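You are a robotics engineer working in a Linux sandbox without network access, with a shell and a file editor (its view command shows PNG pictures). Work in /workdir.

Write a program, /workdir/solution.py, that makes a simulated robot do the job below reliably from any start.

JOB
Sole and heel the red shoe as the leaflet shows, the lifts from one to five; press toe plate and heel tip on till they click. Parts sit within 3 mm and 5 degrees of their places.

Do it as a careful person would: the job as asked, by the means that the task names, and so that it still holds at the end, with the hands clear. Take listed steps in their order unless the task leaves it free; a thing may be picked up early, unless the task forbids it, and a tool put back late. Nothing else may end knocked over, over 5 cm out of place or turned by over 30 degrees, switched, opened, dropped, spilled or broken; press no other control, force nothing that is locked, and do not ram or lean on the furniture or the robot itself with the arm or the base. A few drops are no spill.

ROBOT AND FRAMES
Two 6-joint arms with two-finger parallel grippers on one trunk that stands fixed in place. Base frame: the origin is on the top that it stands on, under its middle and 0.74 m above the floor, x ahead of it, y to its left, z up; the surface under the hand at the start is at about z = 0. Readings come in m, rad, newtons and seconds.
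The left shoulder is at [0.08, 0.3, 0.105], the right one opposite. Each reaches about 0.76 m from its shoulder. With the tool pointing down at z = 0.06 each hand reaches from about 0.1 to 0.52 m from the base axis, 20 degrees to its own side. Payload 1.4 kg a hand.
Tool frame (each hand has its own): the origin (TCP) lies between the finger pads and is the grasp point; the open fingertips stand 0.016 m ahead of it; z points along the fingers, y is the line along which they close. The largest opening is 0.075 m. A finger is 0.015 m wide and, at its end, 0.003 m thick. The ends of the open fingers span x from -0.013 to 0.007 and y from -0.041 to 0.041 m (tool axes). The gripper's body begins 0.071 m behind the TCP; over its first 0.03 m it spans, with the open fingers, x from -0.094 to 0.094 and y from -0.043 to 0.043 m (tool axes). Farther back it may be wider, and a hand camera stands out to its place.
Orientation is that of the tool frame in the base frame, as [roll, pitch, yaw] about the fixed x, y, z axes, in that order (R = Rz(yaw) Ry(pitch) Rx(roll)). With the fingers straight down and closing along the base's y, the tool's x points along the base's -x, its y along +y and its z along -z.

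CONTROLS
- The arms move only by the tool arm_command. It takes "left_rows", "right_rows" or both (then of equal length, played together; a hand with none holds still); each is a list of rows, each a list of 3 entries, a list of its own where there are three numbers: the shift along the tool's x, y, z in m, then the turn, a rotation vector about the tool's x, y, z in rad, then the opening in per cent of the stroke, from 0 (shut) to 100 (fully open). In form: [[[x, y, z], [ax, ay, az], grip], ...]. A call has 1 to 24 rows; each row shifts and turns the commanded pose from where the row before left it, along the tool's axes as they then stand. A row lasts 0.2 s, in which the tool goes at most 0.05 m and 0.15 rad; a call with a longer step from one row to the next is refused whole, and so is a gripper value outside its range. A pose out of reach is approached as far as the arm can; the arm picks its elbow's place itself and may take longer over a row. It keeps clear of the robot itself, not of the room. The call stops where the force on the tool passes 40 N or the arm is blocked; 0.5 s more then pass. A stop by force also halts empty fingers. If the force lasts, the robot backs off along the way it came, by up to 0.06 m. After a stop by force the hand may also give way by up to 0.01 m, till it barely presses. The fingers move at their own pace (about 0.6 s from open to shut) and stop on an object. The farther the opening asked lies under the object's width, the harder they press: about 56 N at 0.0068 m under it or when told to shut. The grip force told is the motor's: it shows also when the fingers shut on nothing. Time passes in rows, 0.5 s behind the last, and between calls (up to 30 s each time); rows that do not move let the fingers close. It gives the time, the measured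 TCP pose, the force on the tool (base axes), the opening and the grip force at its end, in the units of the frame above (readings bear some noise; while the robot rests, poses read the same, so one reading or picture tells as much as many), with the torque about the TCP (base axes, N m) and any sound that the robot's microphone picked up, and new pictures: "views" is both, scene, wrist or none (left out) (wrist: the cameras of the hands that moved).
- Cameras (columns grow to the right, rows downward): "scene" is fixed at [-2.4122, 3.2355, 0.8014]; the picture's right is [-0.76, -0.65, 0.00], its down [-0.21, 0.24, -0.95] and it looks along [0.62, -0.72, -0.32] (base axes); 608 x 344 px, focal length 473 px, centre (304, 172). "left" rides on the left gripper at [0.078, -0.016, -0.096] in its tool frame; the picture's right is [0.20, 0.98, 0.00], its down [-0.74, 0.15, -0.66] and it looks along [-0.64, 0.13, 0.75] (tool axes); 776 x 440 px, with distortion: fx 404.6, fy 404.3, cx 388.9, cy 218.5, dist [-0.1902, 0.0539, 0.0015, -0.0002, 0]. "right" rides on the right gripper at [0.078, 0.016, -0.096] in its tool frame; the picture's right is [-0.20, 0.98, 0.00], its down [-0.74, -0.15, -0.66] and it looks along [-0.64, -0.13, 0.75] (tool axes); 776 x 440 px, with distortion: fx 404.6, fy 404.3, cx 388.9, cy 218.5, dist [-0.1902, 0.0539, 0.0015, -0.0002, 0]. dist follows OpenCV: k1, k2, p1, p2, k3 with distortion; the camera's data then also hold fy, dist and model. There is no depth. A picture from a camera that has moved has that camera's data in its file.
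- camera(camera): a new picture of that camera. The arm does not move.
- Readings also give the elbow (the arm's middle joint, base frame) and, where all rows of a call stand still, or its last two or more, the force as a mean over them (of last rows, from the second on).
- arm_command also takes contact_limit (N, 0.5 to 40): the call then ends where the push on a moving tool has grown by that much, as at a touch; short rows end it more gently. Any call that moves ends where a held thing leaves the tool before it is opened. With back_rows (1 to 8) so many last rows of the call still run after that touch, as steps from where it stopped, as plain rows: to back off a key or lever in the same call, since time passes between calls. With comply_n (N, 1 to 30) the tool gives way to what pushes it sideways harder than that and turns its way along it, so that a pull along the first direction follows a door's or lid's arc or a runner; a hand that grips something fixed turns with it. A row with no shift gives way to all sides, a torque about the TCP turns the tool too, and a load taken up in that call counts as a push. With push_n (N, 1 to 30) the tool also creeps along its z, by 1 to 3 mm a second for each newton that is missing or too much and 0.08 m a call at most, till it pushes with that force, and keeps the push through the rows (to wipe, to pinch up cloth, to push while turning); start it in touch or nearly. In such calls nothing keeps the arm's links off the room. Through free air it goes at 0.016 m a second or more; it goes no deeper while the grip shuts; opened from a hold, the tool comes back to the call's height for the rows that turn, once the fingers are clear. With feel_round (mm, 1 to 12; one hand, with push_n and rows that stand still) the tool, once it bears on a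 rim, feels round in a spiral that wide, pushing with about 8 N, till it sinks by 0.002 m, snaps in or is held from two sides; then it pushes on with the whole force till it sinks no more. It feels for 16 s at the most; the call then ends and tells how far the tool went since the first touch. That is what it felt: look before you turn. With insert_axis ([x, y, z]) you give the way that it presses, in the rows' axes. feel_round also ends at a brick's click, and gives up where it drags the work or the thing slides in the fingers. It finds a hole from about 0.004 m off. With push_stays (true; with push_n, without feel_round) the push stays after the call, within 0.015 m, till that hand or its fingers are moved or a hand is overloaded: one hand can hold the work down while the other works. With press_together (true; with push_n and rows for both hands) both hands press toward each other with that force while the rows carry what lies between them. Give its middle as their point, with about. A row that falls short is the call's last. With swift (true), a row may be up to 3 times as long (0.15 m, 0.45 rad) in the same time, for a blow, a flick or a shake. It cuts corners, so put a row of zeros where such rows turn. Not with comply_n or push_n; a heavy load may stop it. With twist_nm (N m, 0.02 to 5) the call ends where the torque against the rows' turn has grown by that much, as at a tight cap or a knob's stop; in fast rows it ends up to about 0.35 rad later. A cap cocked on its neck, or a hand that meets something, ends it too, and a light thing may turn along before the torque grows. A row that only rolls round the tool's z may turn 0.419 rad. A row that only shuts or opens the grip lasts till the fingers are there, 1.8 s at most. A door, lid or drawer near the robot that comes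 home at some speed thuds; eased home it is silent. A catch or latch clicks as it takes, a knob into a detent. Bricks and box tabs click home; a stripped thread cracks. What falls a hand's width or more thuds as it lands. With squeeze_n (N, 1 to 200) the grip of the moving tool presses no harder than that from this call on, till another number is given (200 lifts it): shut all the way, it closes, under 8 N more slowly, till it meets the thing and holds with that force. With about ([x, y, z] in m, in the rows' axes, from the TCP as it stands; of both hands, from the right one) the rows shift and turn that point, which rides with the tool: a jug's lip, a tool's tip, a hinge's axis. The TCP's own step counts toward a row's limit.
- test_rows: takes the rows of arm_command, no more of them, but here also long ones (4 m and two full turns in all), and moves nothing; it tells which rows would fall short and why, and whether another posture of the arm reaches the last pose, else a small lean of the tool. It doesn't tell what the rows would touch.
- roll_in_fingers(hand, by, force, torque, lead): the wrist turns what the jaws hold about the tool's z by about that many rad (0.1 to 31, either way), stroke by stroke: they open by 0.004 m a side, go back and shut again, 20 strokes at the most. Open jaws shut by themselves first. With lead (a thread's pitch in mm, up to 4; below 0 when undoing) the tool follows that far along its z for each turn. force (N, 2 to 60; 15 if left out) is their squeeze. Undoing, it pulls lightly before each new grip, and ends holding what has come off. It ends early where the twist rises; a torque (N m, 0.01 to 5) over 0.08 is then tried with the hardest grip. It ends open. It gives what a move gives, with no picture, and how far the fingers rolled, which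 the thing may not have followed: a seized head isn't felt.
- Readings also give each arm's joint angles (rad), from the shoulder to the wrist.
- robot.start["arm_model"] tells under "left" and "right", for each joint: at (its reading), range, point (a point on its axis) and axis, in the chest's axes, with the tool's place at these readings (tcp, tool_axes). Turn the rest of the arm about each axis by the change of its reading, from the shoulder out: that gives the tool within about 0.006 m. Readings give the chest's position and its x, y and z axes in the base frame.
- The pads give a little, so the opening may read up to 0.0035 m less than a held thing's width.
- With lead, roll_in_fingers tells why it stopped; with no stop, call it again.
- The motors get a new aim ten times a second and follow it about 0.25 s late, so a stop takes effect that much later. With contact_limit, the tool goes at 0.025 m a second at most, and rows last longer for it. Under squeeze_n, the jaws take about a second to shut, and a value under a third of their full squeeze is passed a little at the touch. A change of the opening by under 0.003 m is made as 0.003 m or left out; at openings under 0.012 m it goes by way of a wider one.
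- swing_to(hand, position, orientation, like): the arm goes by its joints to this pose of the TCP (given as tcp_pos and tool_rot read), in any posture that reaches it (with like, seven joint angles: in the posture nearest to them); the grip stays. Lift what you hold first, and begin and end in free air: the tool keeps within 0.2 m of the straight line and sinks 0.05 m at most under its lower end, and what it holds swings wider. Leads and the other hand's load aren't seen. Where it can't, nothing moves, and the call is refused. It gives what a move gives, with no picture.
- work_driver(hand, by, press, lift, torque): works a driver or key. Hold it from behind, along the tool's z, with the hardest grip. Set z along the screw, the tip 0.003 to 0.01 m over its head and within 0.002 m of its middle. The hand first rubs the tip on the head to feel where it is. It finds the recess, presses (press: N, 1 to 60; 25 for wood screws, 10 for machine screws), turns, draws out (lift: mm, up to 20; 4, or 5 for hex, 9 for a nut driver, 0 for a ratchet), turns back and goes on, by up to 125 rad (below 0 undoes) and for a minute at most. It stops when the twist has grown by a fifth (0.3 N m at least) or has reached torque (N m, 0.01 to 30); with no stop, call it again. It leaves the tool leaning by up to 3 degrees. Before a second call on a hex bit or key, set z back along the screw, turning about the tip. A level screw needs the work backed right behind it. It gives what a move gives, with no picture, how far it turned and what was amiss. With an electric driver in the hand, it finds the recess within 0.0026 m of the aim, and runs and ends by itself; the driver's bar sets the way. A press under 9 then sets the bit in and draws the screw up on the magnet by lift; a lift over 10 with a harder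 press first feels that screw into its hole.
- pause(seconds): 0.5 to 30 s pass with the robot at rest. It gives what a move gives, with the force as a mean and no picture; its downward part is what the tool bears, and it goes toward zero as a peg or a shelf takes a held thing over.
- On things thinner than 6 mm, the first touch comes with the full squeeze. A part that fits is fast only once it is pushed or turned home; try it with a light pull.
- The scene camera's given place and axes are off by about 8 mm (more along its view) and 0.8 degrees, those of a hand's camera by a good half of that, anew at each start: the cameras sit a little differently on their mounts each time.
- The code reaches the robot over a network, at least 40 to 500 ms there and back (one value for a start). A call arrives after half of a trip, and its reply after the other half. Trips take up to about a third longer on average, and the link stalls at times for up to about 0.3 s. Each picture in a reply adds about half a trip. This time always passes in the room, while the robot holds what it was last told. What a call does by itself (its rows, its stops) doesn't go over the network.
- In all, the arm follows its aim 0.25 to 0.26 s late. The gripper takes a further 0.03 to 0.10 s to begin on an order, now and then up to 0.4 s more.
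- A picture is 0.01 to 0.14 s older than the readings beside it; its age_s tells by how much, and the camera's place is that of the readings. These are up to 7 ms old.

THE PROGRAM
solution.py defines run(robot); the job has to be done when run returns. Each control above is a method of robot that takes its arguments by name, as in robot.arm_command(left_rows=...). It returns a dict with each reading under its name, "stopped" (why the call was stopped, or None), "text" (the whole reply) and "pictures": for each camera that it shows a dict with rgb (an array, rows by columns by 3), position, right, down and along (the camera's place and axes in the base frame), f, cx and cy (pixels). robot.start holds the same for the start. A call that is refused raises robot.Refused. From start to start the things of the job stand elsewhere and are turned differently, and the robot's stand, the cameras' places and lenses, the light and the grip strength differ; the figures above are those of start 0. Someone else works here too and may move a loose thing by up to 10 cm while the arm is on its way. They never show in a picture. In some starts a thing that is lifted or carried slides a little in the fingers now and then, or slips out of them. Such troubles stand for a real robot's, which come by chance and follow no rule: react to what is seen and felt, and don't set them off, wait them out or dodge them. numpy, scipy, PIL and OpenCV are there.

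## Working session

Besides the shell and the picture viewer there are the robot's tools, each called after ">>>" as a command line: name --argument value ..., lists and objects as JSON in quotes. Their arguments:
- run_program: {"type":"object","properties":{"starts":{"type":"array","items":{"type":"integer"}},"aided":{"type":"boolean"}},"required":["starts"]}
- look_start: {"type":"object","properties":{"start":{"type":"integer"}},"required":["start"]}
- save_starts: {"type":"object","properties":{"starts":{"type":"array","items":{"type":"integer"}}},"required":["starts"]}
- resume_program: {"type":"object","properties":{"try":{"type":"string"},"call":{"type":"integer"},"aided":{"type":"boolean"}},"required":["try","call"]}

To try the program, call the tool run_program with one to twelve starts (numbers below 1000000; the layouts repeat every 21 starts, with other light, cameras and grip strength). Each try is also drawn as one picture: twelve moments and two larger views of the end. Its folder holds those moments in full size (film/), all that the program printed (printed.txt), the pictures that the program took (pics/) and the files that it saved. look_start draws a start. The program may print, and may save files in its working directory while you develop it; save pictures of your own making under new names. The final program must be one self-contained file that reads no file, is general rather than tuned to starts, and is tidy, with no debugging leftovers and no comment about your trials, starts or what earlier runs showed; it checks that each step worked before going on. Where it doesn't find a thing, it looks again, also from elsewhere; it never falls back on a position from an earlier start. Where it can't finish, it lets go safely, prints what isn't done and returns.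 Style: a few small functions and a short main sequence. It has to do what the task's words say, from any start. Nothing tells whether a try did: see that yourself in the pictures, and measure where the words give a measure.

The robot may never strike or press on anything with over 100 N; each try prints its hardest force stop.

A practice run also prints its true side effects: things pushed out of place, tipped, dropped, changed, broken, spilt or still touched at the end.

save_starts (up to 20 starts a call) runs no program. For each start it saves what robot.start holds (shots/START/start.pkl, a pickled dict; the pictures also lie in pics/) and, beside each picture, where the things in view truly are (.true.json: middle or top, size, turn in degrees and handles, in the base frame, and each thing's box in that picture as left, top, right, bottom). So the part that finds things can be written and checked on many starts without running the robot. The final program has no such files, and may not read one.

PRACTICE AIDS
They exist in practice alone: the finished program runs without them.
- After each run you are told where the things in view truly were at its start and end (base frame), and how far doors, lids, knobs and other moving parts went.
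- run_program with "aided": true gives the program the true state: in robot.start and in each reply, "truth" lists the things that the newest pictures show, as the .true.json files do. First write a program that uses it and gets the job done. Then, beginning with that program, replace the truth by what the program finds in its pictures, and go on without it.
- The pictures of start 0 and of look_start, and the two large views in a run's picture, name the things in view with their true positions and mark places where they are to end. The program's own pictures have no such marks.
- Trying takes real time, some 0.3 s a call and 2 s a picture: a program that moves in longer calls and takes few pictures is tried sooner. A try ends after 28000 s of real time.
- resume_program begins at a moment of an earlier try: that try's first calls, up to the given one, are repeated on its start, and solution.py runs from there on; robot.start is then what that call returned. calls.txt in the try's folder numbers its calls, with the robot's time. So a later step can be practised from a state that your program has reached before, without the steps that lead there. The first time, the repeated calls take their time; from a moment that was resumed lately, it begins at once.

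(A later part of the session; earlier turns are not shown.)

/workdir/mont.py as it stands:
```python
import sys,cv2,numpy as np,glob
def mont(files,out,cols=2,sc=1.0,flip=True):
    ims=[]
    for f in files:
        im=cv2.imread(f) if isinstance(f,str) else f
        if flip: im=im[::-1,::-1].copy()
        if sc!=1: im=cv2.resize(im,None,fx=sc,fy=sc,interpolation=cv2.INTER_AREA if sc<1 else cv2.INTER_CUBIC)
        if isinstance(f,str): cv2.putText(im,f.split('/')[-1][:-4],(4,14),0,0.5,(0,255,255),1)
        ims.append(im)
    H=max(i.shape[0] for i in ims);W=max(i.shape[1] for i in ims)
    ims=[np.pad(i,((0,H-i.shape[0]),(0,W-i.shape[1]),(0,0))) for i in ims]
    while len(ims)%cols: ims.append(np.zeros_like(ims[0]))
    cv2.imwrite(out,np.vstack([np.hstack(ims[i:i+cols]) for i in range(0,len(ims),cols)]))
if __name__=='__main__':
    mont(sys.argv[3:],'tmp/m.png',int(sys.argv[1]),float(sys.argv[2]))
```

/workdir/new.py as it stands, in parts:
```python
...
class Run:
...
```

View /workdir/runs/030_start59/film.png

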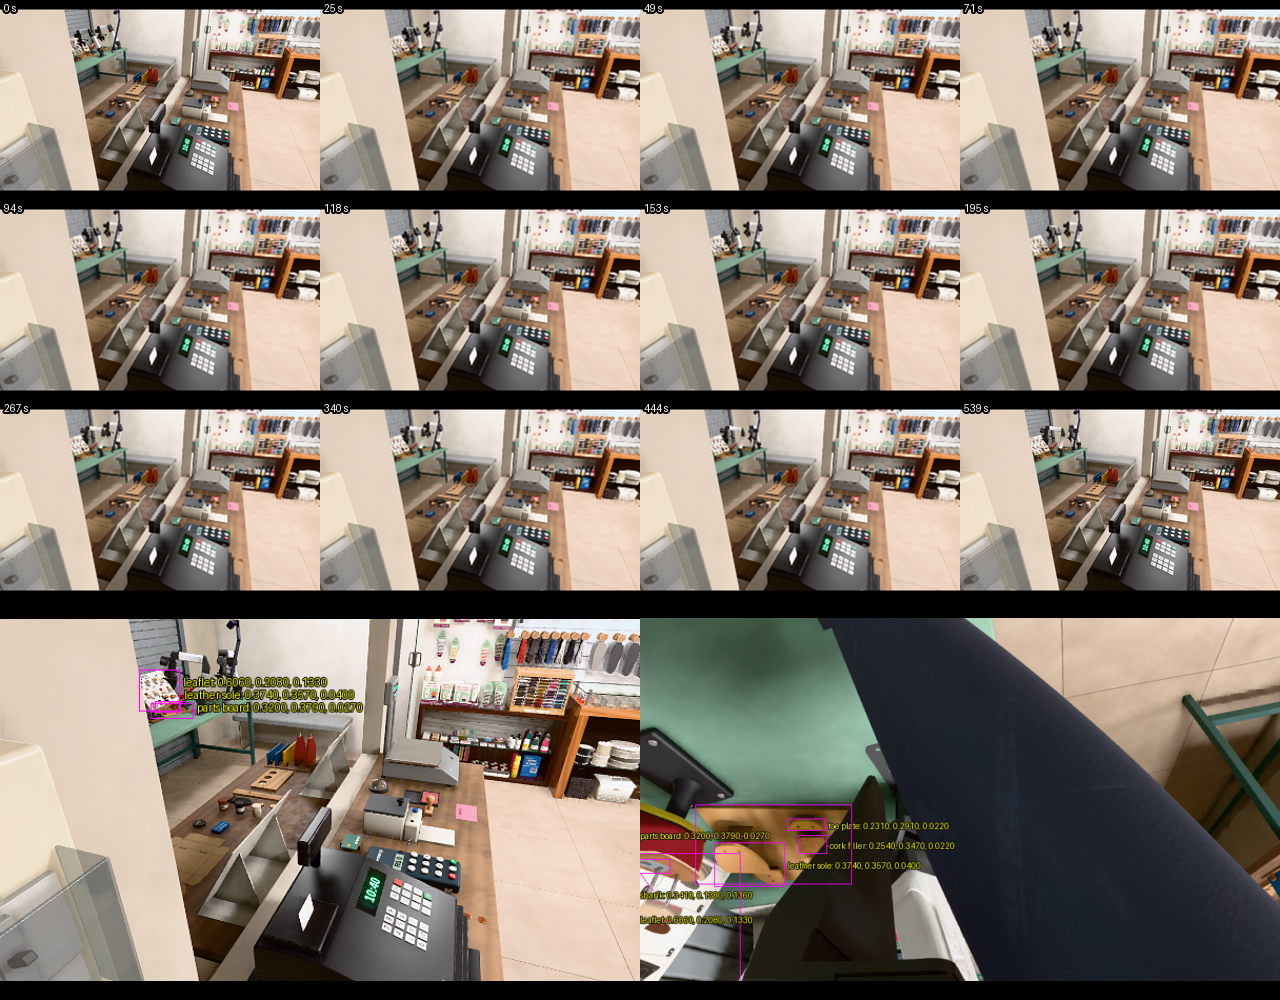

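```bash
cd /workdir && cut -c1-260 runs/030_start59/log.txt | sed -n 141,200p; python - <<'E'
from new import *
r=Run('030_start59')
ims=[cv2.resize(cv2.imread(f'{r.dir}/o{n:03d}.jpg')[100:400,330:630],None,fx=2,fy=2,interpolation=cv2.INTER_CUBIC) for n in (53,55,123,127,136,140)]
cv2.imwrite('tmp/a.jpg',np.vstack([np.hstack(ims[:3]),np.hstack(ims[3:])]))
E
```

```text
[224 376s]   look l sole:0.68/1.0 loc [0.3 0.1 0.1] F [-4.6  0.9 -1.9] 
[227 384s]   look l lift3:0.75/0.3 loc [ 0.  -0.1 -0. ] F [-6.9  1.7 -3.2] 
[227 384s]    confirm -> None
[230 392s]   look r shoe:0.92/0.2 lift1:0.84/0.7 lift3:0.92/1.2 lift5:0.91/1.0 heelt:0.97/1.0 loc [ 0.2  0.3 -0.1] F [-2.3  0.2  0.2] 
[232 405s]   look r lift2:0.92/1.5 lift3:0.88/0.8 lift4:0.74/0.5 lift5:0.86/1.4 loc [-0.2  0.   0. ] F [-0.1  2.   2. ] 
[232 405s] confirm shank~
[233 420s]    !! None ["right hand out of reach, approached as far as the arm can: row 13 (row 13: the arm would meet the robot's body; short by 0.013 m and 0.052 rad)"]
[234 425s]    !! None ["right hand out of reach, approached as far as the arm can: row 14 (row 14: the arm would meet the robot's body; short by 0.005 m and 0.017 rad)"]
[235 432s]    !! None ["right hand out of reach, approached as far as the arm can: row 19 (row 19: the arm would meet the robot's body; short by 0.021 m and 0.052 rad)"]
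[236 435s]    !! None ["right hand out of reach, approached as far as the arm can: row 1 (row 1: the arm would meet the robot's body; short by 0.022 m and 0.035 rad)"]
[237 440s]    !! None ["right hand out of reach, approached as far as the arm can: row 1 (row 1: the arm would meet the robot's body; short by 0.02 m and 0.035 rad)"]
[238 444s]    !! None ["right hand out of reach, approached as far as the arm can: row 1 (row 1: the arm would meet the robot's body; short by 0.021 m and 0.035 rad)"]
[238 444s]    confirm -> None
[239 446s]    !! None ["right hand out of reach, approached as far as the arm can: row 1 (row 1: the arm would meet the robot's body; short by 0.021 m and 0.035 rad)"]
[240 449s]    !! None ["right hand out of reach, approached as far as the arm can: row 1 (row 1: the arm would meet the robot's body; short by 0.021 m and 0.035 rad)"]
>>>> The right arm did not get through.
[240 449s] recover
[242 451s]    !! None ["right hand out of reach, approached as far as the arm can: row 1 (row 1: the arm would meet the robot's body; short by 0.006 m and 0.017 rad)"]
[243 452s] advance shank
[243 452s] seek shank
[244 456s]    !! None ["right hand out of reach, approached as far as the arm can: row 1 (row 1: the arm would meet the robot's body; short by 0.021 m and 0.035 rad)"]
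[245 460s]    !! None ["right hand out of reach, approached as far as the arm can: row 1 (row 1: the arm would meet the robot's body; short by 0.021 m and 0.035 rad)"]
[246 464s]    !! None ["right hand out of reach, approached as far as the arm can: row 1 (row 1: the arm would meet the robot's body; short by 0.022 m and 0.035 rad)"]
[247 468s]    !! None ["right hand out of reach, approached as far as the arm can: row 1 (row 1: the arm would meet the robot's body; short by 0.021 m and 0.035 rad)"]
[248 473s]    !! None ["right hand out of reach, approached as far as the arm can: row 1 (row 1: the arm would meet the robot's body; short by 0.021 m and 0.035 rad)"]
[249 477s]    !! None ["right hand out of reach, approached as far as the arm can: row 1 (row 1: the arm would meet the robot's body; short by 0.022 m and 0.035 rad)"]
[250 480s]    !! None ["right hand out of reach, approached as far as the arm can: row 1 (row 1: the arm would meet the robot's body; short by 0.02 m and 0.035 rad)"]
[251 482s]    !! None ["right hand out of reach, approached as far as the arm can: row 1 (row 1: the arm would meet the robot's body; short by 0.021 m and 0.035 rad)"]
[252 485s]    !! None ["right hand out of reach, approached as far as the arm can: row 1 (row 1: the arm would meet the robot's body; short by 0.021 m and 0.035 rad)"]
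[253 487s]    !! None ["right hand out of reach, approached as far as the arm can: row 1 (row 1: the arm would meet the robot's body; short by 0.02 m and 0.035 rad)"]
[254 490s]    !! None ["right hand out of reach, approached as far as the arm can: row 1 (row 1: the arm would meet the robot's body; short by 0.022 m and 0.035 rad)"]
[255 492s]    !! None ["right hand out of reach, approached as far as the arm can: row 1 (row 1: the arm would meet the robot's body; short by 0.021 m and 0.035 rad)"]
>>>> The right arm did not get through.
[255 492s] recover
[257 494s]    !! None ["right hand out of reach, approached as far as the arm can: row 2 (row 2: the arm would meet the robot's body; short by 0.007 m and 0.017 rad)"]
[258 495s] advance shank
[258 495s] seek shank
[259 500s]    !! None ["right hand out of reach, approached as far as the arm can: row 1 (row 1: the arm would meet the robot's body; short by 0.022 m and 0.052 rad)"]
[260 504s]    !! None ["right hand out of reach, approached as far as the arm can: row 1 (row 1: the arm would meet the robot's body; short by 0.023 m and 0.052 rad)"]
[261 508s]    !! None ["right hand out of reach, approached as far as the arm can: row 1 (row 1: the arm would meet the robot's body; short by 0.022 m and 0.052 rad)"]
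[262 512s]    !! None ["right hand out of reach, approached as far as the arm can: row 1 (row 1: the arm would meet the robot's body; short by 0.022 m and 0.052 rad)"]
[263 516s]    !! None ["right hand out of reach, approached as far as the arm can: row 1 (row 1: the arm would meet the robot's body; short by 0.023 m and 0.052 rad)"]
[264 520s]    !! None ["right hand out of reach, approached as far as the arm can: row 1 (row 1: the arm would meet the robot's body; short by 0.023 m and 0.052 rad)"]
[265 524s]    !! None ["right hand out of reach, approached as far as the arm can: row 1 (row 1: the arm would meet the robot's body; short by 0.021 m and 0.052 rad)"]
[266 526s]    !! None ["right hand out of reach, approached as far as the arm can: row 1 (row 1: the arm would meet the robot's body; short by 0.023 m and 0.052 rad)"]
[267 529s]    !! None ["right hand out of reach, approached as far as the arm can: row 1 (row 1: the arm would meet the robot's body; short by 0.022 m and 0.052 rad)"]
[268 531s]    !! None ["right hand out of reach, approached as far as the arm can: row 1 (row 1: the arm would meet the robot's body; short by 0.022 m and 0.052 rad)"]
[269 534s]    !! None ["right hand out of reach, approached as far as the arm can: row 1 (row 1: the arm would meet the robot's body; short by 0.022 m and 0.052 rad)"]
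[270 537s]    !! None ["right hand out of reach, approached as far as the arm can: row 1 (row 1: the arm would meet the robot's body; short by 0.023 m and 0.052 rad)"]
>>>> The right arm did not get through.
[270 537s] recover
>>>> Stopped: The right hand cannot reach a place.. Not done: shank, cork filler, sole, toe plate, lift 1, lift 2, lift 3, lift 4, lift 5, heel tip.
[271 538s] recover
>>>> cpu 252
```

View /workdir/tmp/a.jpg

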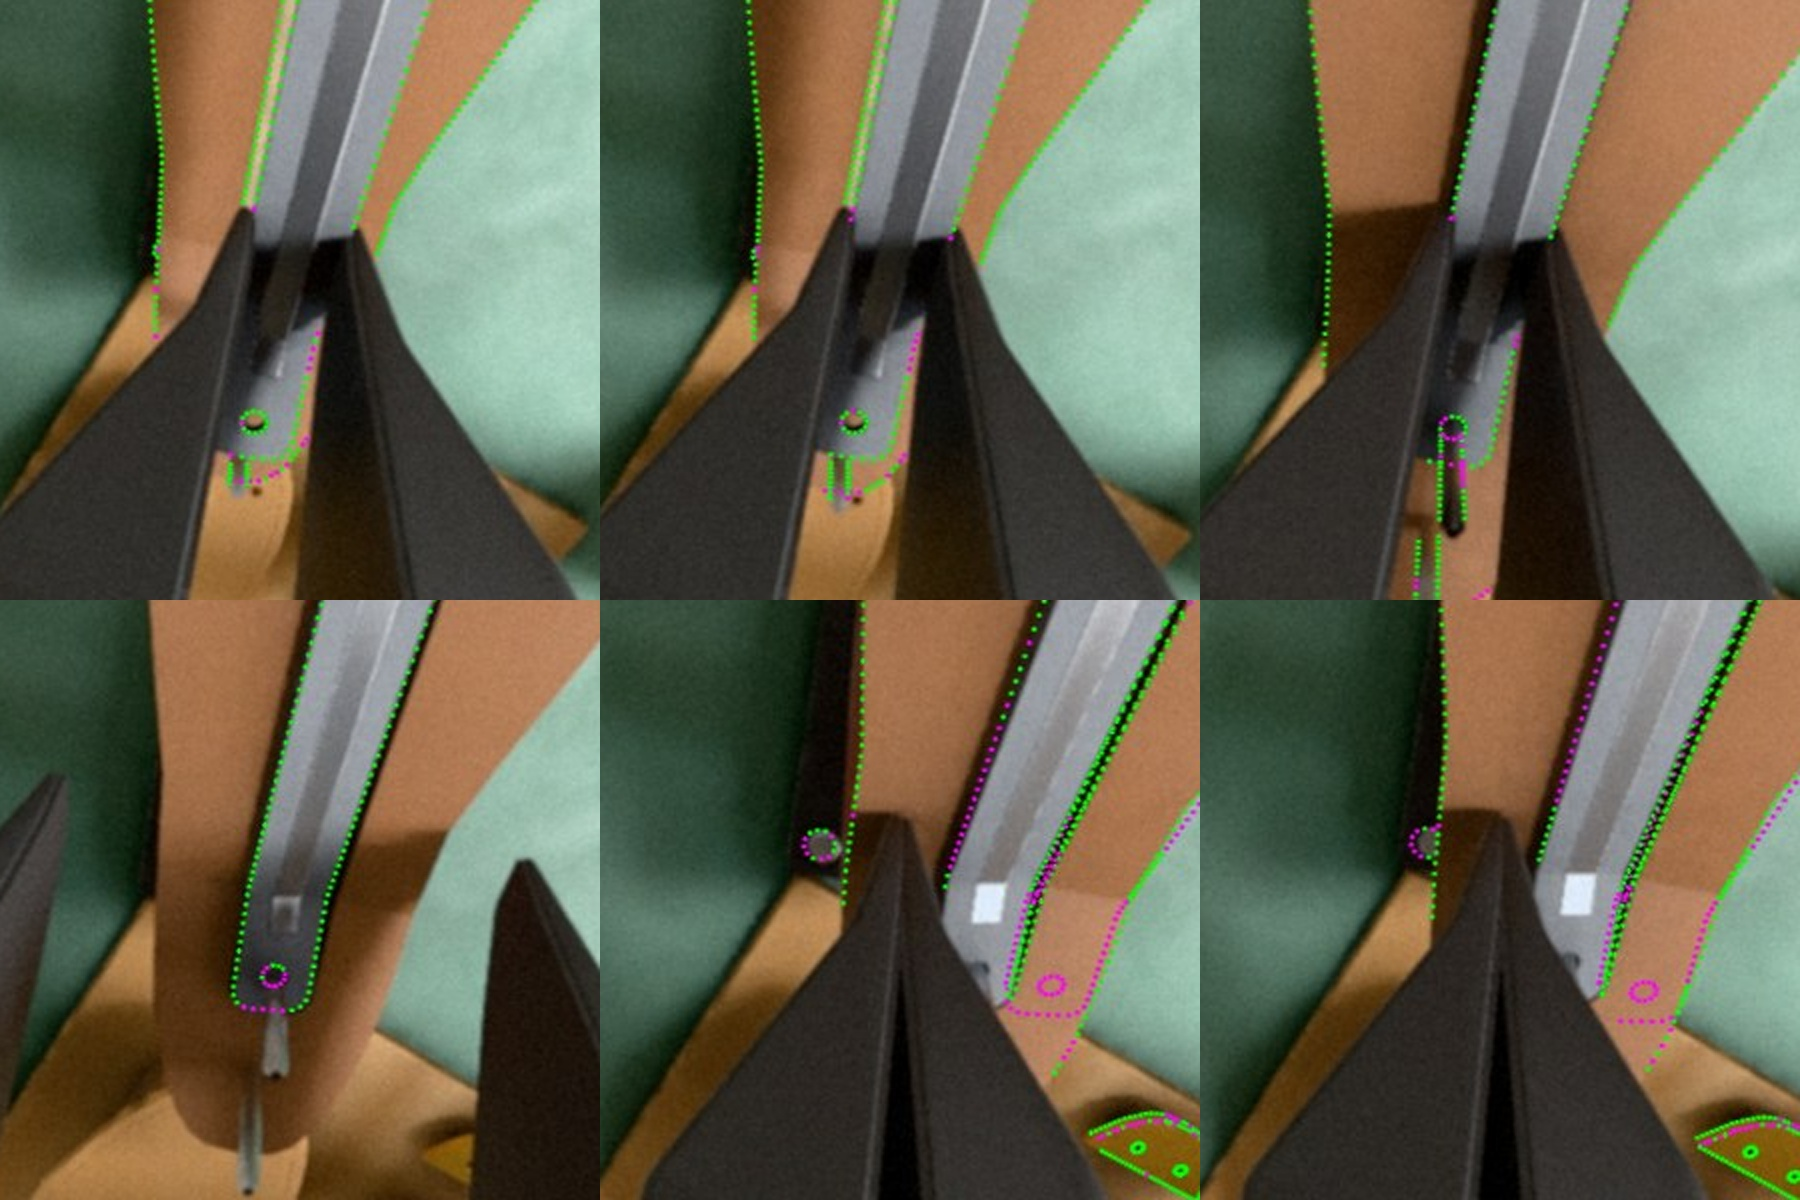

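```bash
cd /workdir && for p in shank "cork filler"; do for f in runs/02[02]_*/log.txt runs/030_*/log.txt; do awk -v p="$p" -v f=$f '$0~"lower "p"$"{on=1;n=0} on&&/ seat /{l=$0;n++} on&&/inspected/{sub(/.*F \[/,"F[",l);s=$0;sub(/.*inspected/,"",s);print substr(f,6,11),n,l," ||",s;on=0}' $f; done; done | cut -c1-220
```

```text
020_start1/ 9 F[ 3.5 -0.1  5.7]  seat [ 0.2  0.2  4.3  0.2 -0.1  0.1] T[-0.3 -0.4  3.4] yaw 0 tilt 1  ||  shank True [-0.  -0.4  0.2 -0.  -0.1  0. ] [-0.3 -0.4  0.4] yaw 0 tilt 0
020_start13 20 F[ 1.7  4.3 17.7]  seat [ 0.8  0.1  5.4  0.3 -0.9  0.1] T[-0.3 -0.4  3.4] yaw 0 tilt 0  ||  shank False [-0.1  0.2  1.4 -0.6 -1.6  0.3] [-0.3 -0.4  0.4] yaw 0 tilt 0
020_start2/ 10 F[-3.5  1.8 10. ]  seat [ 0.4 -0.3  3.6 -0.  -0.6  0.1] T[-0.3 -0.4  2.4] yaw 0 tilt 1  ||  shank True [-0.  -0.   0.1 -0.1 -0.1 -0.2] [-0.3 -0.4  0.4] yaw 0 tilt 0
020_start6/ 10 F[-0.7  1.4  7.8]  seat [ 0.7  0.   5.1 -0.1 -0.5  0.1] T[-0.3 -0.4  3.4] yaw 0 tilt 0  ||  shank True [ 0.1  0.   0.1 -0.1 -0.1  0. ] [-0.3 -0.4  0.4] yaw 0 tilt 0
020_start7/ 3 F[0.9 0.8 7.1]  seat [ 0.6 -0.1  5.2  0.2 -0.7  0.1] T[ -0.3 -50.4   3.4] yaw 0 tilt 1  ||  shank True [-0.1 -0.3  0.1 -0.  -0.1  0.2] [ -0.3 -50.4   0.4] yaw 0 tilt 0
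020_start8/ 14 F[ 0.9  2.5 16.5]  seat [ 0.7 -0.2  4.9 -0.  -0.3 -0.1] T[-0.3 -0.4  3.4] yaw 0 tilt 0  ||  shank True [ 0.1  0.1  0.1 -0.  -0.1 -0.1] [0.7 0.6 0.4] yaw 0 tilt 0
022_start1/ 7 F[2.7 1.4 8.6]  seat [ 0.5 -0.1  3.6 -0.2 -0.4  0. ] T[ 0.7 -0.4  3.4] yaw 0 tilt 1  ||  shank True [ 0.1 -0.1 -0.  -0.  -0.1 -0. ] [-0.3 -0.4  0.4] yaw 0 tilt 0
022_start25 8 F[2.7 1.  8.2]  seat [ 0.4  0.   3.7  0.2  0.  -0.1] T[ 0.7 -0.4  4.4] yaw 0 tilt 0  ||  shank True [-0.1 -0.1  0.  -0.  -0.  -0. ] [-0.3 -0.4  0.4] yaw 0 tilt 0
022_start26 4 F[2.9 2.4 8.7]  seat [ 0.4 -0.3  4.1  0.4 -0.4  0.1] T[-0.3 24.6  4.4] yaw 0 tilt 1  ||  shank True [-0. -0. -0. -0. -0. -0.] [ 0.7 24.6  0.4] yaw 0 tilt 0
022_start30 24 F[ 1.4 -7.  19.1]  seat [ 1.3  1.2  5.2  0.6 -0.5 -0.1] T[9.7 1.6 4.4] yaw 183 tilt 173  ||  shank False [-0.7  0.3  3.4  1.7 -5.2  2.2] [12.7  0.6  2.4] yaw 183 tilt 177
022_start31 15 F[ 0.3  8.8 19.5]  seat [ 0.3 -0.4  4.9 -0.2 -0.7  0.2] T[ 0.7 -0.4  5.4] yaw 0 tilt 0  ||  shank True [-0.1  0.3  0.  -0.  -0.   0.1] [-0.3  0.6  0.4] yaw 0 tilt 0
022_start7/ 7 F[0.4 1.7 8.2]  seat [ 0.2 -0.1  4.5 -0.1 -0.1 -0.1] T[-0.3 -0.4  4.4] yaw 0 tilt 0  ||  shank True [ 0.1 -0.  -0.1  0.   0.  -0. ] [-0.3  0.6  0.4] yaw 0 tilt 0
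030_start39 7 F[3.1 3.3 7.9]  seat [ 0.2 -0.3  3.5  0.  -0.   0.1] T[-0.3 -0.4  3.4] yaw 0 tilt 1  ||  shank True [ 0.1 -0.2 -0.  -0.  -0.1 -0.2] [-0.3 -0.4  0.4] yaw 0 tilt 0
030_start40 12 F[2.1 2.9 9.7]  seat [ 0.5 -0.6  4.  -0.  -0.3  0. ] T[ 0.7 -0.4  4.4] yaw 0 tilt 0  ||  shank True [ 0.2 -0.3  0.   0.  -0.  -0.2] [-0.3 -0.4  0.4] yaw 0 tilt 0
030_start53 6 F[3.3 4.2 7.5]  seat [ 0.5  0.1  4.3  0.  -0.8  0.2] T[-0.3  0.6  4.4] yaw 0 tilt 0  ||  shank True [-0.   0.   0.1 -0.   0.1  0.3] [-0.3 -0.4  0.4] yaw 0 tilt 0
030_start57 10 F[-1.   1.3  6.4]  seat [ 0.6 -0.4  4.6 -0.3 -0.   0.1] T[-0.3 -0.4  4.4] yaw 0 tilt 0  ||  shank True [-0.  -0.3  0.1 -0.  -0.1  0. ] [-0.3 -0.4  0.4] yaw 0 tilt 0
030_start58 3 F[2.4 2.5 7.7]  seat [ 0.2 -0.2  4.  -0.2 -0.7  0.1] T[-0.3 -0.4  3.4] yaw 0 tilt 1  ||  shank True [-0.1 -0.1  0.  -0.   0.   0.2] [-0.3 -0.4  0.4] yaw 0 tilt 0
030_start59 15 F[-1.3  7.1 17.9]  seat [ 0.6 -0.2  5.3 -0.3 -1.   0.3] T[ 0.7 -0.4  5.4] yaw 0 tilt 0  ||  shank False [-0.4  1.   1.   7.9  0.5  2.5] [-0.3 -0.4  2.4] yaw 5 tilt 14
020_start1/ 7 F[ 1.9 -2.1  9.2]  seat [-0.1 -0.1  4.8  0.2 -0.2  0.1] T[ 0.1 -0.6  5.4] yaw 0 tilt 0  ||  cork filler True [ 0.1 -0.4  0.2  0.2 -0.   0.1] [ 0.1 -0.6  0.4] yaw 0 tilt 0
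020_start6/ 4 F[ 2.2 -1.8 11.2]  seat [-0.1  0.2  4.7  0.5 -0.2 -0. ] T[0.1 0.4 5.4] yaw 0 tilt 0  ||  cork filler True [-0.  -0.3  0.2  0.2 -0.   0.1] [ 0.1 -0.6  0.4] yaw 0 tilt 0
020_start7/ 3 F[ 2.6 -4.4 10.8]  seat [ 0.1  0.2  4.4  0.4 -0.4  0.1] T[  0.1 -49.6   4.4] yaw 0 tilt 0  ||  cork filler True [-0.   0.2  0.2  0.1 -0.   0. ] [  0.1 -49.6   0.4] yaw 0 tilt 0
020_start8/ 5 F[ 1.7 -2.5  8.9]  seat [-0.3 -0.   4.5  0.5 -0.3  0.3] T[ 0.1 -0.6  4.4] yaw 0 tilt 0  ||  cork filler True [-0.4  0.3  0.2  0.2 -0.1  0.1] [ 0.1 -0.6  0.4] yaw 0 tilt 0
022_start1/ 22 F[ 2.9 -1.9  8.2]  seat [-0.  -0.6  4.  -0.  -0.1 -0. ] T[ 0.1 -0.6  4.4] yaw 0 tilt 0  ||  cork filler True [ 0.1  0.5  0.3  0.2 -0.  -0.3] [ 0.1 -0.6  0.4] yaw 0 tilt 0
022_start25 9 F[ 1.7 -3.   9.9]  seat [-0.3 -0.2  4.5 -0.  -0.   0.1] T[ 0.1 -0.6  4.4] yaw 0 tilt 1  ||  cork filler True [-0.2  0.1  0.2  0.2 -0.1  0.3] [ 0.1 -0.6  0.4] yaw 1 tilt 0
022_start26 8 F[ 2.5 -2.6  9.5]  seat [-0.4 -0.3  4.1  0.2 -0.3 -0. ] T[-0.9 25.4  4.4] yaw 1 tilt 1  ||  cork filler True [-0.4 -0.1  0.   0.2 -0.1  0.3] [-0.9 25.4  0.4] yaw 1 tilt 0
022_start31 3 F[ 0.6 -2.9 10.2]  seat [ 0.   0.1  4.4  0.2 -0.3 -0.1] T[ 0.1 -0.6  4.4] yaw 0 tilt 0  ||  cork filler True [-0.1  0.5  0.4  0.1 -0.   0.1] [ 0.1 -0.6  0.4] yaw 0 tilt 0
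022_start7/ 4 F[ 2.  -2.4  9.1]  seat [ 0.3  0.3  4.   0.5 -0.4 -0. ] T[0.1 0.4 4.4] yaw 0 tilt 0  ||  cork filler True [ 0.7 -0.3  0.   0.2  0.1 -0.4] [ 1.1 -0.6  0.4] yaw -1 tilt 0
030_start39 8 F[ 3.4 -1.9  9.9]  seat [-0.5 -0.2  4.2  0.1  0.1  0.1] T[-0.9 -0.6  4.4] yaw 0 tilt 1  ||  cork filler True [-0.2  0.1 -0.2 -0.4 -0.  -0.1] [-0.9 -0.6  0.4] yaw 0 tilt 0
030_start40 4 F[ 3.3 -3.3  9.3]  seat [-0.2  0.5  4.5  0.5 -0.5  0.2] T[0.1 0.4 4.4] yaw 0 tilt 0  ||  cork filler True [ 0.1 -0.3  0.1  0.2 -0.  -0.1] [ 0.1 -0.6  0.4] yaw 0 tilt 0
030_start53 3 F[ 2.1 -2.9  8.8]  seat [ 0.   0.3  3.7  0.  -0.2  0.2] T[0.1 0.4 4.4] yaw 0 tilt 0  ||  cork filler True [ 0.1 -0.2  0.1  0.1 -0.   0.1] [0.1 0.4 0.4] yaw 0 tilt 0
030_start57 5 F[ 3.1 -3.1  8.9]  seat [-0.3 -0.1  4.1  0.1 -0.3 -0. ] T[ 0.1 -0.6  4.4] yaw 0 tilt 0  ||  cork filler True [-0.1 -0.2  0.   0.2 -0.1 -0.1] [ 0.1 -0.6  0.4] yaw 0 tilt 0
030_start58 5 F[ 1.9 -1.7 10.6]  seat [-0.1  0.4  4.5  0.3 -0.3 -0.2] T[0.1 0.4 5.4] yaw 0 tilt 0  ||  cork filler True [-0.2  0.4  0.  -0.1 -0.1 -0.1] [0.1 0.4 0.4] yaw 0 tilt 0
```

```bash
cd /workdir && grep -n -B32 -A6 "slipped" runs/030_start57/log.txt | cut -c1-200; grep -A1 -B8 "not where it was" runs/030_start{39,53,58}/log.txt | cut -c20-220
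```

```text
117-[153 198s]   look l  loc [0. 0. 0.] F [-0.7 -0.3 -2.8]  seat [-0.1  0.3 40.9  0.2 -0.  -0. ] T[ 0.  -0.  39.8] yaw 0 tilt 0
118-[155 200s]   look l  loc [0. 0. 0.] F [ 1.6 -0.6  2. ]  seat [-0.2 -0.1 35.8  0.1  0.   0. ] T[ 0.  -1.  34.8] yaw 0 tilt 0
119-[155 200s]    thread -> True
120-[155 200s] lower sole
121-[157 203s]   look l toepl:0.96/0.3 loc [-0. -0. -0.] F [ 0.2  0.1 -1.7]  seat [-0.  -0.4  9.8  0.3  0.1 -0. ] T[ 0.  -1.   8.8] yaw 0 tilt 0
122-[159 205s]   look l toepl:0.93/0.3 loc [-0. -0. -0.] F [ 1.6 -0.4 -0.6]  seat [-0.  -0.4  9.8  0.3  0.1 -0. ] T[ 0.  -1.   8.8] yaw 0 tilt 0
123-[161 207s]   look l toepl:0.96/0.3 loc [0.1 0.1 0. ] F [-1.5 -0.4 -0.4]  seat [-0.2  0.1  2.9 -0.5  0.1  0.1] T[ 0.  -0.   1.8] yaw 0 tilt 1
124-[161 207s]    lower -> None
125-[161 207s] let_go left
126-[164 212s] inspect sole
127-[165 212s]     check 0.87/0.6 False [-0.1  0.   0.2 -0.1 -0.1 -0. ]
128-[165 212s]   inspected sole True [-0.1  0.   0.2 -0.1 -0.1 -0. ] [ 0.  -0.   0.8] yaw 0 tilt 0
129-[165 212s]    advance -> True
130-[165 212s] fit_part toe plate
131-[165 212s] advance toe plate
132-[165 212s] confirm toe plate
133-[167 218s]   look l shoe:0.77/0.4 toepl:0.88/1.2 loc [0.2 0.4 0.2] F [ 2.7 -0.3  1.6] 
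134-[167 218s]    confirm -> <<run_path>.Arm object at 0x7ff208d0e900>
135-[167 218s] choose_grip toe plate
136-[168 218s]   grip left tilt 5 [-11.   1.   0.   0.   0. 180.] (np.float64(0.06568750000000001), False) at [254.3 237.   19.8  -0.1   0.2 -83. ]
137-[168 218s] pick left toe plate  
138-[171 226s]   look l toepl:0.83/1.2 loc [-0.5 -0.2 -0.2] F [-0.3  0.   1.1] 
139-[173 229s]   look l toepl:0.88/1.2 loc [ 0.  -0.1  0.1] F [0.2 0.8 1.8] 
140-[176 232s]   look l toepl:0.87/1.2 loc [0.3 0.3 0.2] F [ 1.9 -1.8  0.8] 
141-[178 233s]   look l toepl:0.86/1.3 loc [-0.1 -0.2  0.1] F [-0.6 -0.7  0.4] 
142-[180 235s]   look l toepl:0.88/1.3 loc [ 0.2 -0.1  0.1] F [-0.1 -0.7  0.8] 
143-[183 238s]   held 0.83/1.2 moved [ 0.4  0.1 -0.2  0.1  0.1  0.9] w 0.0526
144-[183 238s]   look l  loc [0. 0. 0.] F [-0.6  0.3 -2.2] 
145-[183 238s] set_down left
146-[183 238s] choose_berth left
147-[191 238s]   berth [160. 100.   0.   0.   0. 120.]
148-[192 246s]    !! stopped in row 6 (left hand): the held thing left the tool; the commanded p []
149:>>>> The toe plate slipped from the fingers.
150-[192 246s] recover
151-[194 249s] advance toe plate
152-[194 249s] seek toe plate
153-[196 254s]   look l shoe:0.81/0.5 loc [0.  0.3 0. ] F [0.1 0.2 1.7] 
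154-[198 261s]   look l shoe:0.77/0.5 lift2:0.96/1.3 loc [-0.  0.  0.] F [-0.1 -0.6  1.6] 
155-[200 267s]   look l shoe:0.81/0.3 loc [ 0.2 -0.1  0. ] F [ 1.4 -0.4 -0.1] 
g.txt-[243 271s] advance lift 1
g.txt-[243 271s] confirm lift 1
g.txt-[246 279s]   look r lift1:0.62/1.3 loc [-0.1  0.3 -0.1] F [-3.2 -2.6 -1.7] 
g.txt-[246 279s]    confirm -> <<run_path>.Arm object at 0x7efeeecf0550>
g.txt-[246 279s] choose_grip lift 1
g.txt-[247 279s]   grip right tilt 15 [ 0.2 -0.   0.   0.   0.  90. ] (np.float64(0.072695), False) at [ 376.4 -141.3    9.4   -0.4    0.2 -102.7]
g.txt-[247 279s] pick right lift 1  
g.txt-[250 284s]   look r  loc [0. 0. 0.] F [-1.6 -1.8 -0.3] 
g.txt:>>>> The lift 1 is not where it was.
g.txt-[250 284s] recover

g.txt-[308 320s]    confirm -> <<run_path>.Arm object at 0x7f7b7450e900>
g.txt-[309 320s]   look l lift1:0.82/0.9 lift2:0.95/1.3 lift4:0.88/0.4 toepl:0.70/1.3 loc [ 0.1 -0.1  0.1] F [ 1.6 -2.8  1.4] 
g.txt-[309 320s]   FOUND toe plate 1 [200.   98.7   2.3  -0.1   0.  159.9] truth [0.204, 0.102, 0.002] 0
g.txt-[309 320s] choose_grip toe plate
g.txt-[310 320s]   grip left tilt 24 [ 0. -0.  0.  0.  0. 90.] (np.float64(0.03577740740740741), True) at [200.   98.7   2.3  -0.1   0.  159.9]
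g.txt-[310 320s] pick left toe plate  
g.txt-[313 330s]   look l lift2:0.93/1.3 lift3:0.85/0.8 lift4:0.76/1.3 toepl:0.89/1.2 loc [-0.5  0.7 -0.3] F [ 0.4 -0.3  0.8] 
g.txt-[315 332s]   look l  loc [0. 0. 0.] F [-0.4 -1.3  1.2] 
g.txt:>>>> The toe plate is not where it was.
g.txt-[315 332s] recover

g.txt-[334 420s]   look l lift2:0.95/0.3 lift3:0.84/0.4 lift4:0.87/1.3 toepl:0.73/1.3 loc [ 0.1 -0.4  0.1] F [ 0.7 -0.5  1.2] 
g.txt-[334 420s]    confirm -> <<run_path>.Arm object at 0x7f4b0090e900>
g.txt-[335 420s]   look l lift2:0.94/0.3 lift3:0.85/0.4 lift4:0.88/1.3 lift5:0.89/0.2 toepl:0.74/1.3 loc [ 0.1 -0.3  0.1] F [ 0.7 -0.5  1.2] 
g.txt-[335 420s]   FOUND toe plate 1 [196.8 101.4   3.    0.1  -0.  160.6] truth [0.198, 0.1, 0.002] 0
g.txt-[335 420s] choose_grip toe plate
g.txt-[336 420s]   grip left tilt 21 [ 0. -0.  0.  0.  0. 90.] (np.float64(0.03577740740740741), True) at [196.8 101.4   3.    0.1  -0.  160.6]
g.txt-[336 420s] pick left toe plate  
g.txt-[339 430s]   look l lift1:0.75/0.5 lift2:0.94/1.3 lift3:0.83/1.2 lift4:0.84/1.3 loc [ 0.1  0.4 -0.2] F [ 1.  -0.6  2.3] 
g.txt:>>>> The toe plate is not where it was.
g.txt-[339 430s] recover
```

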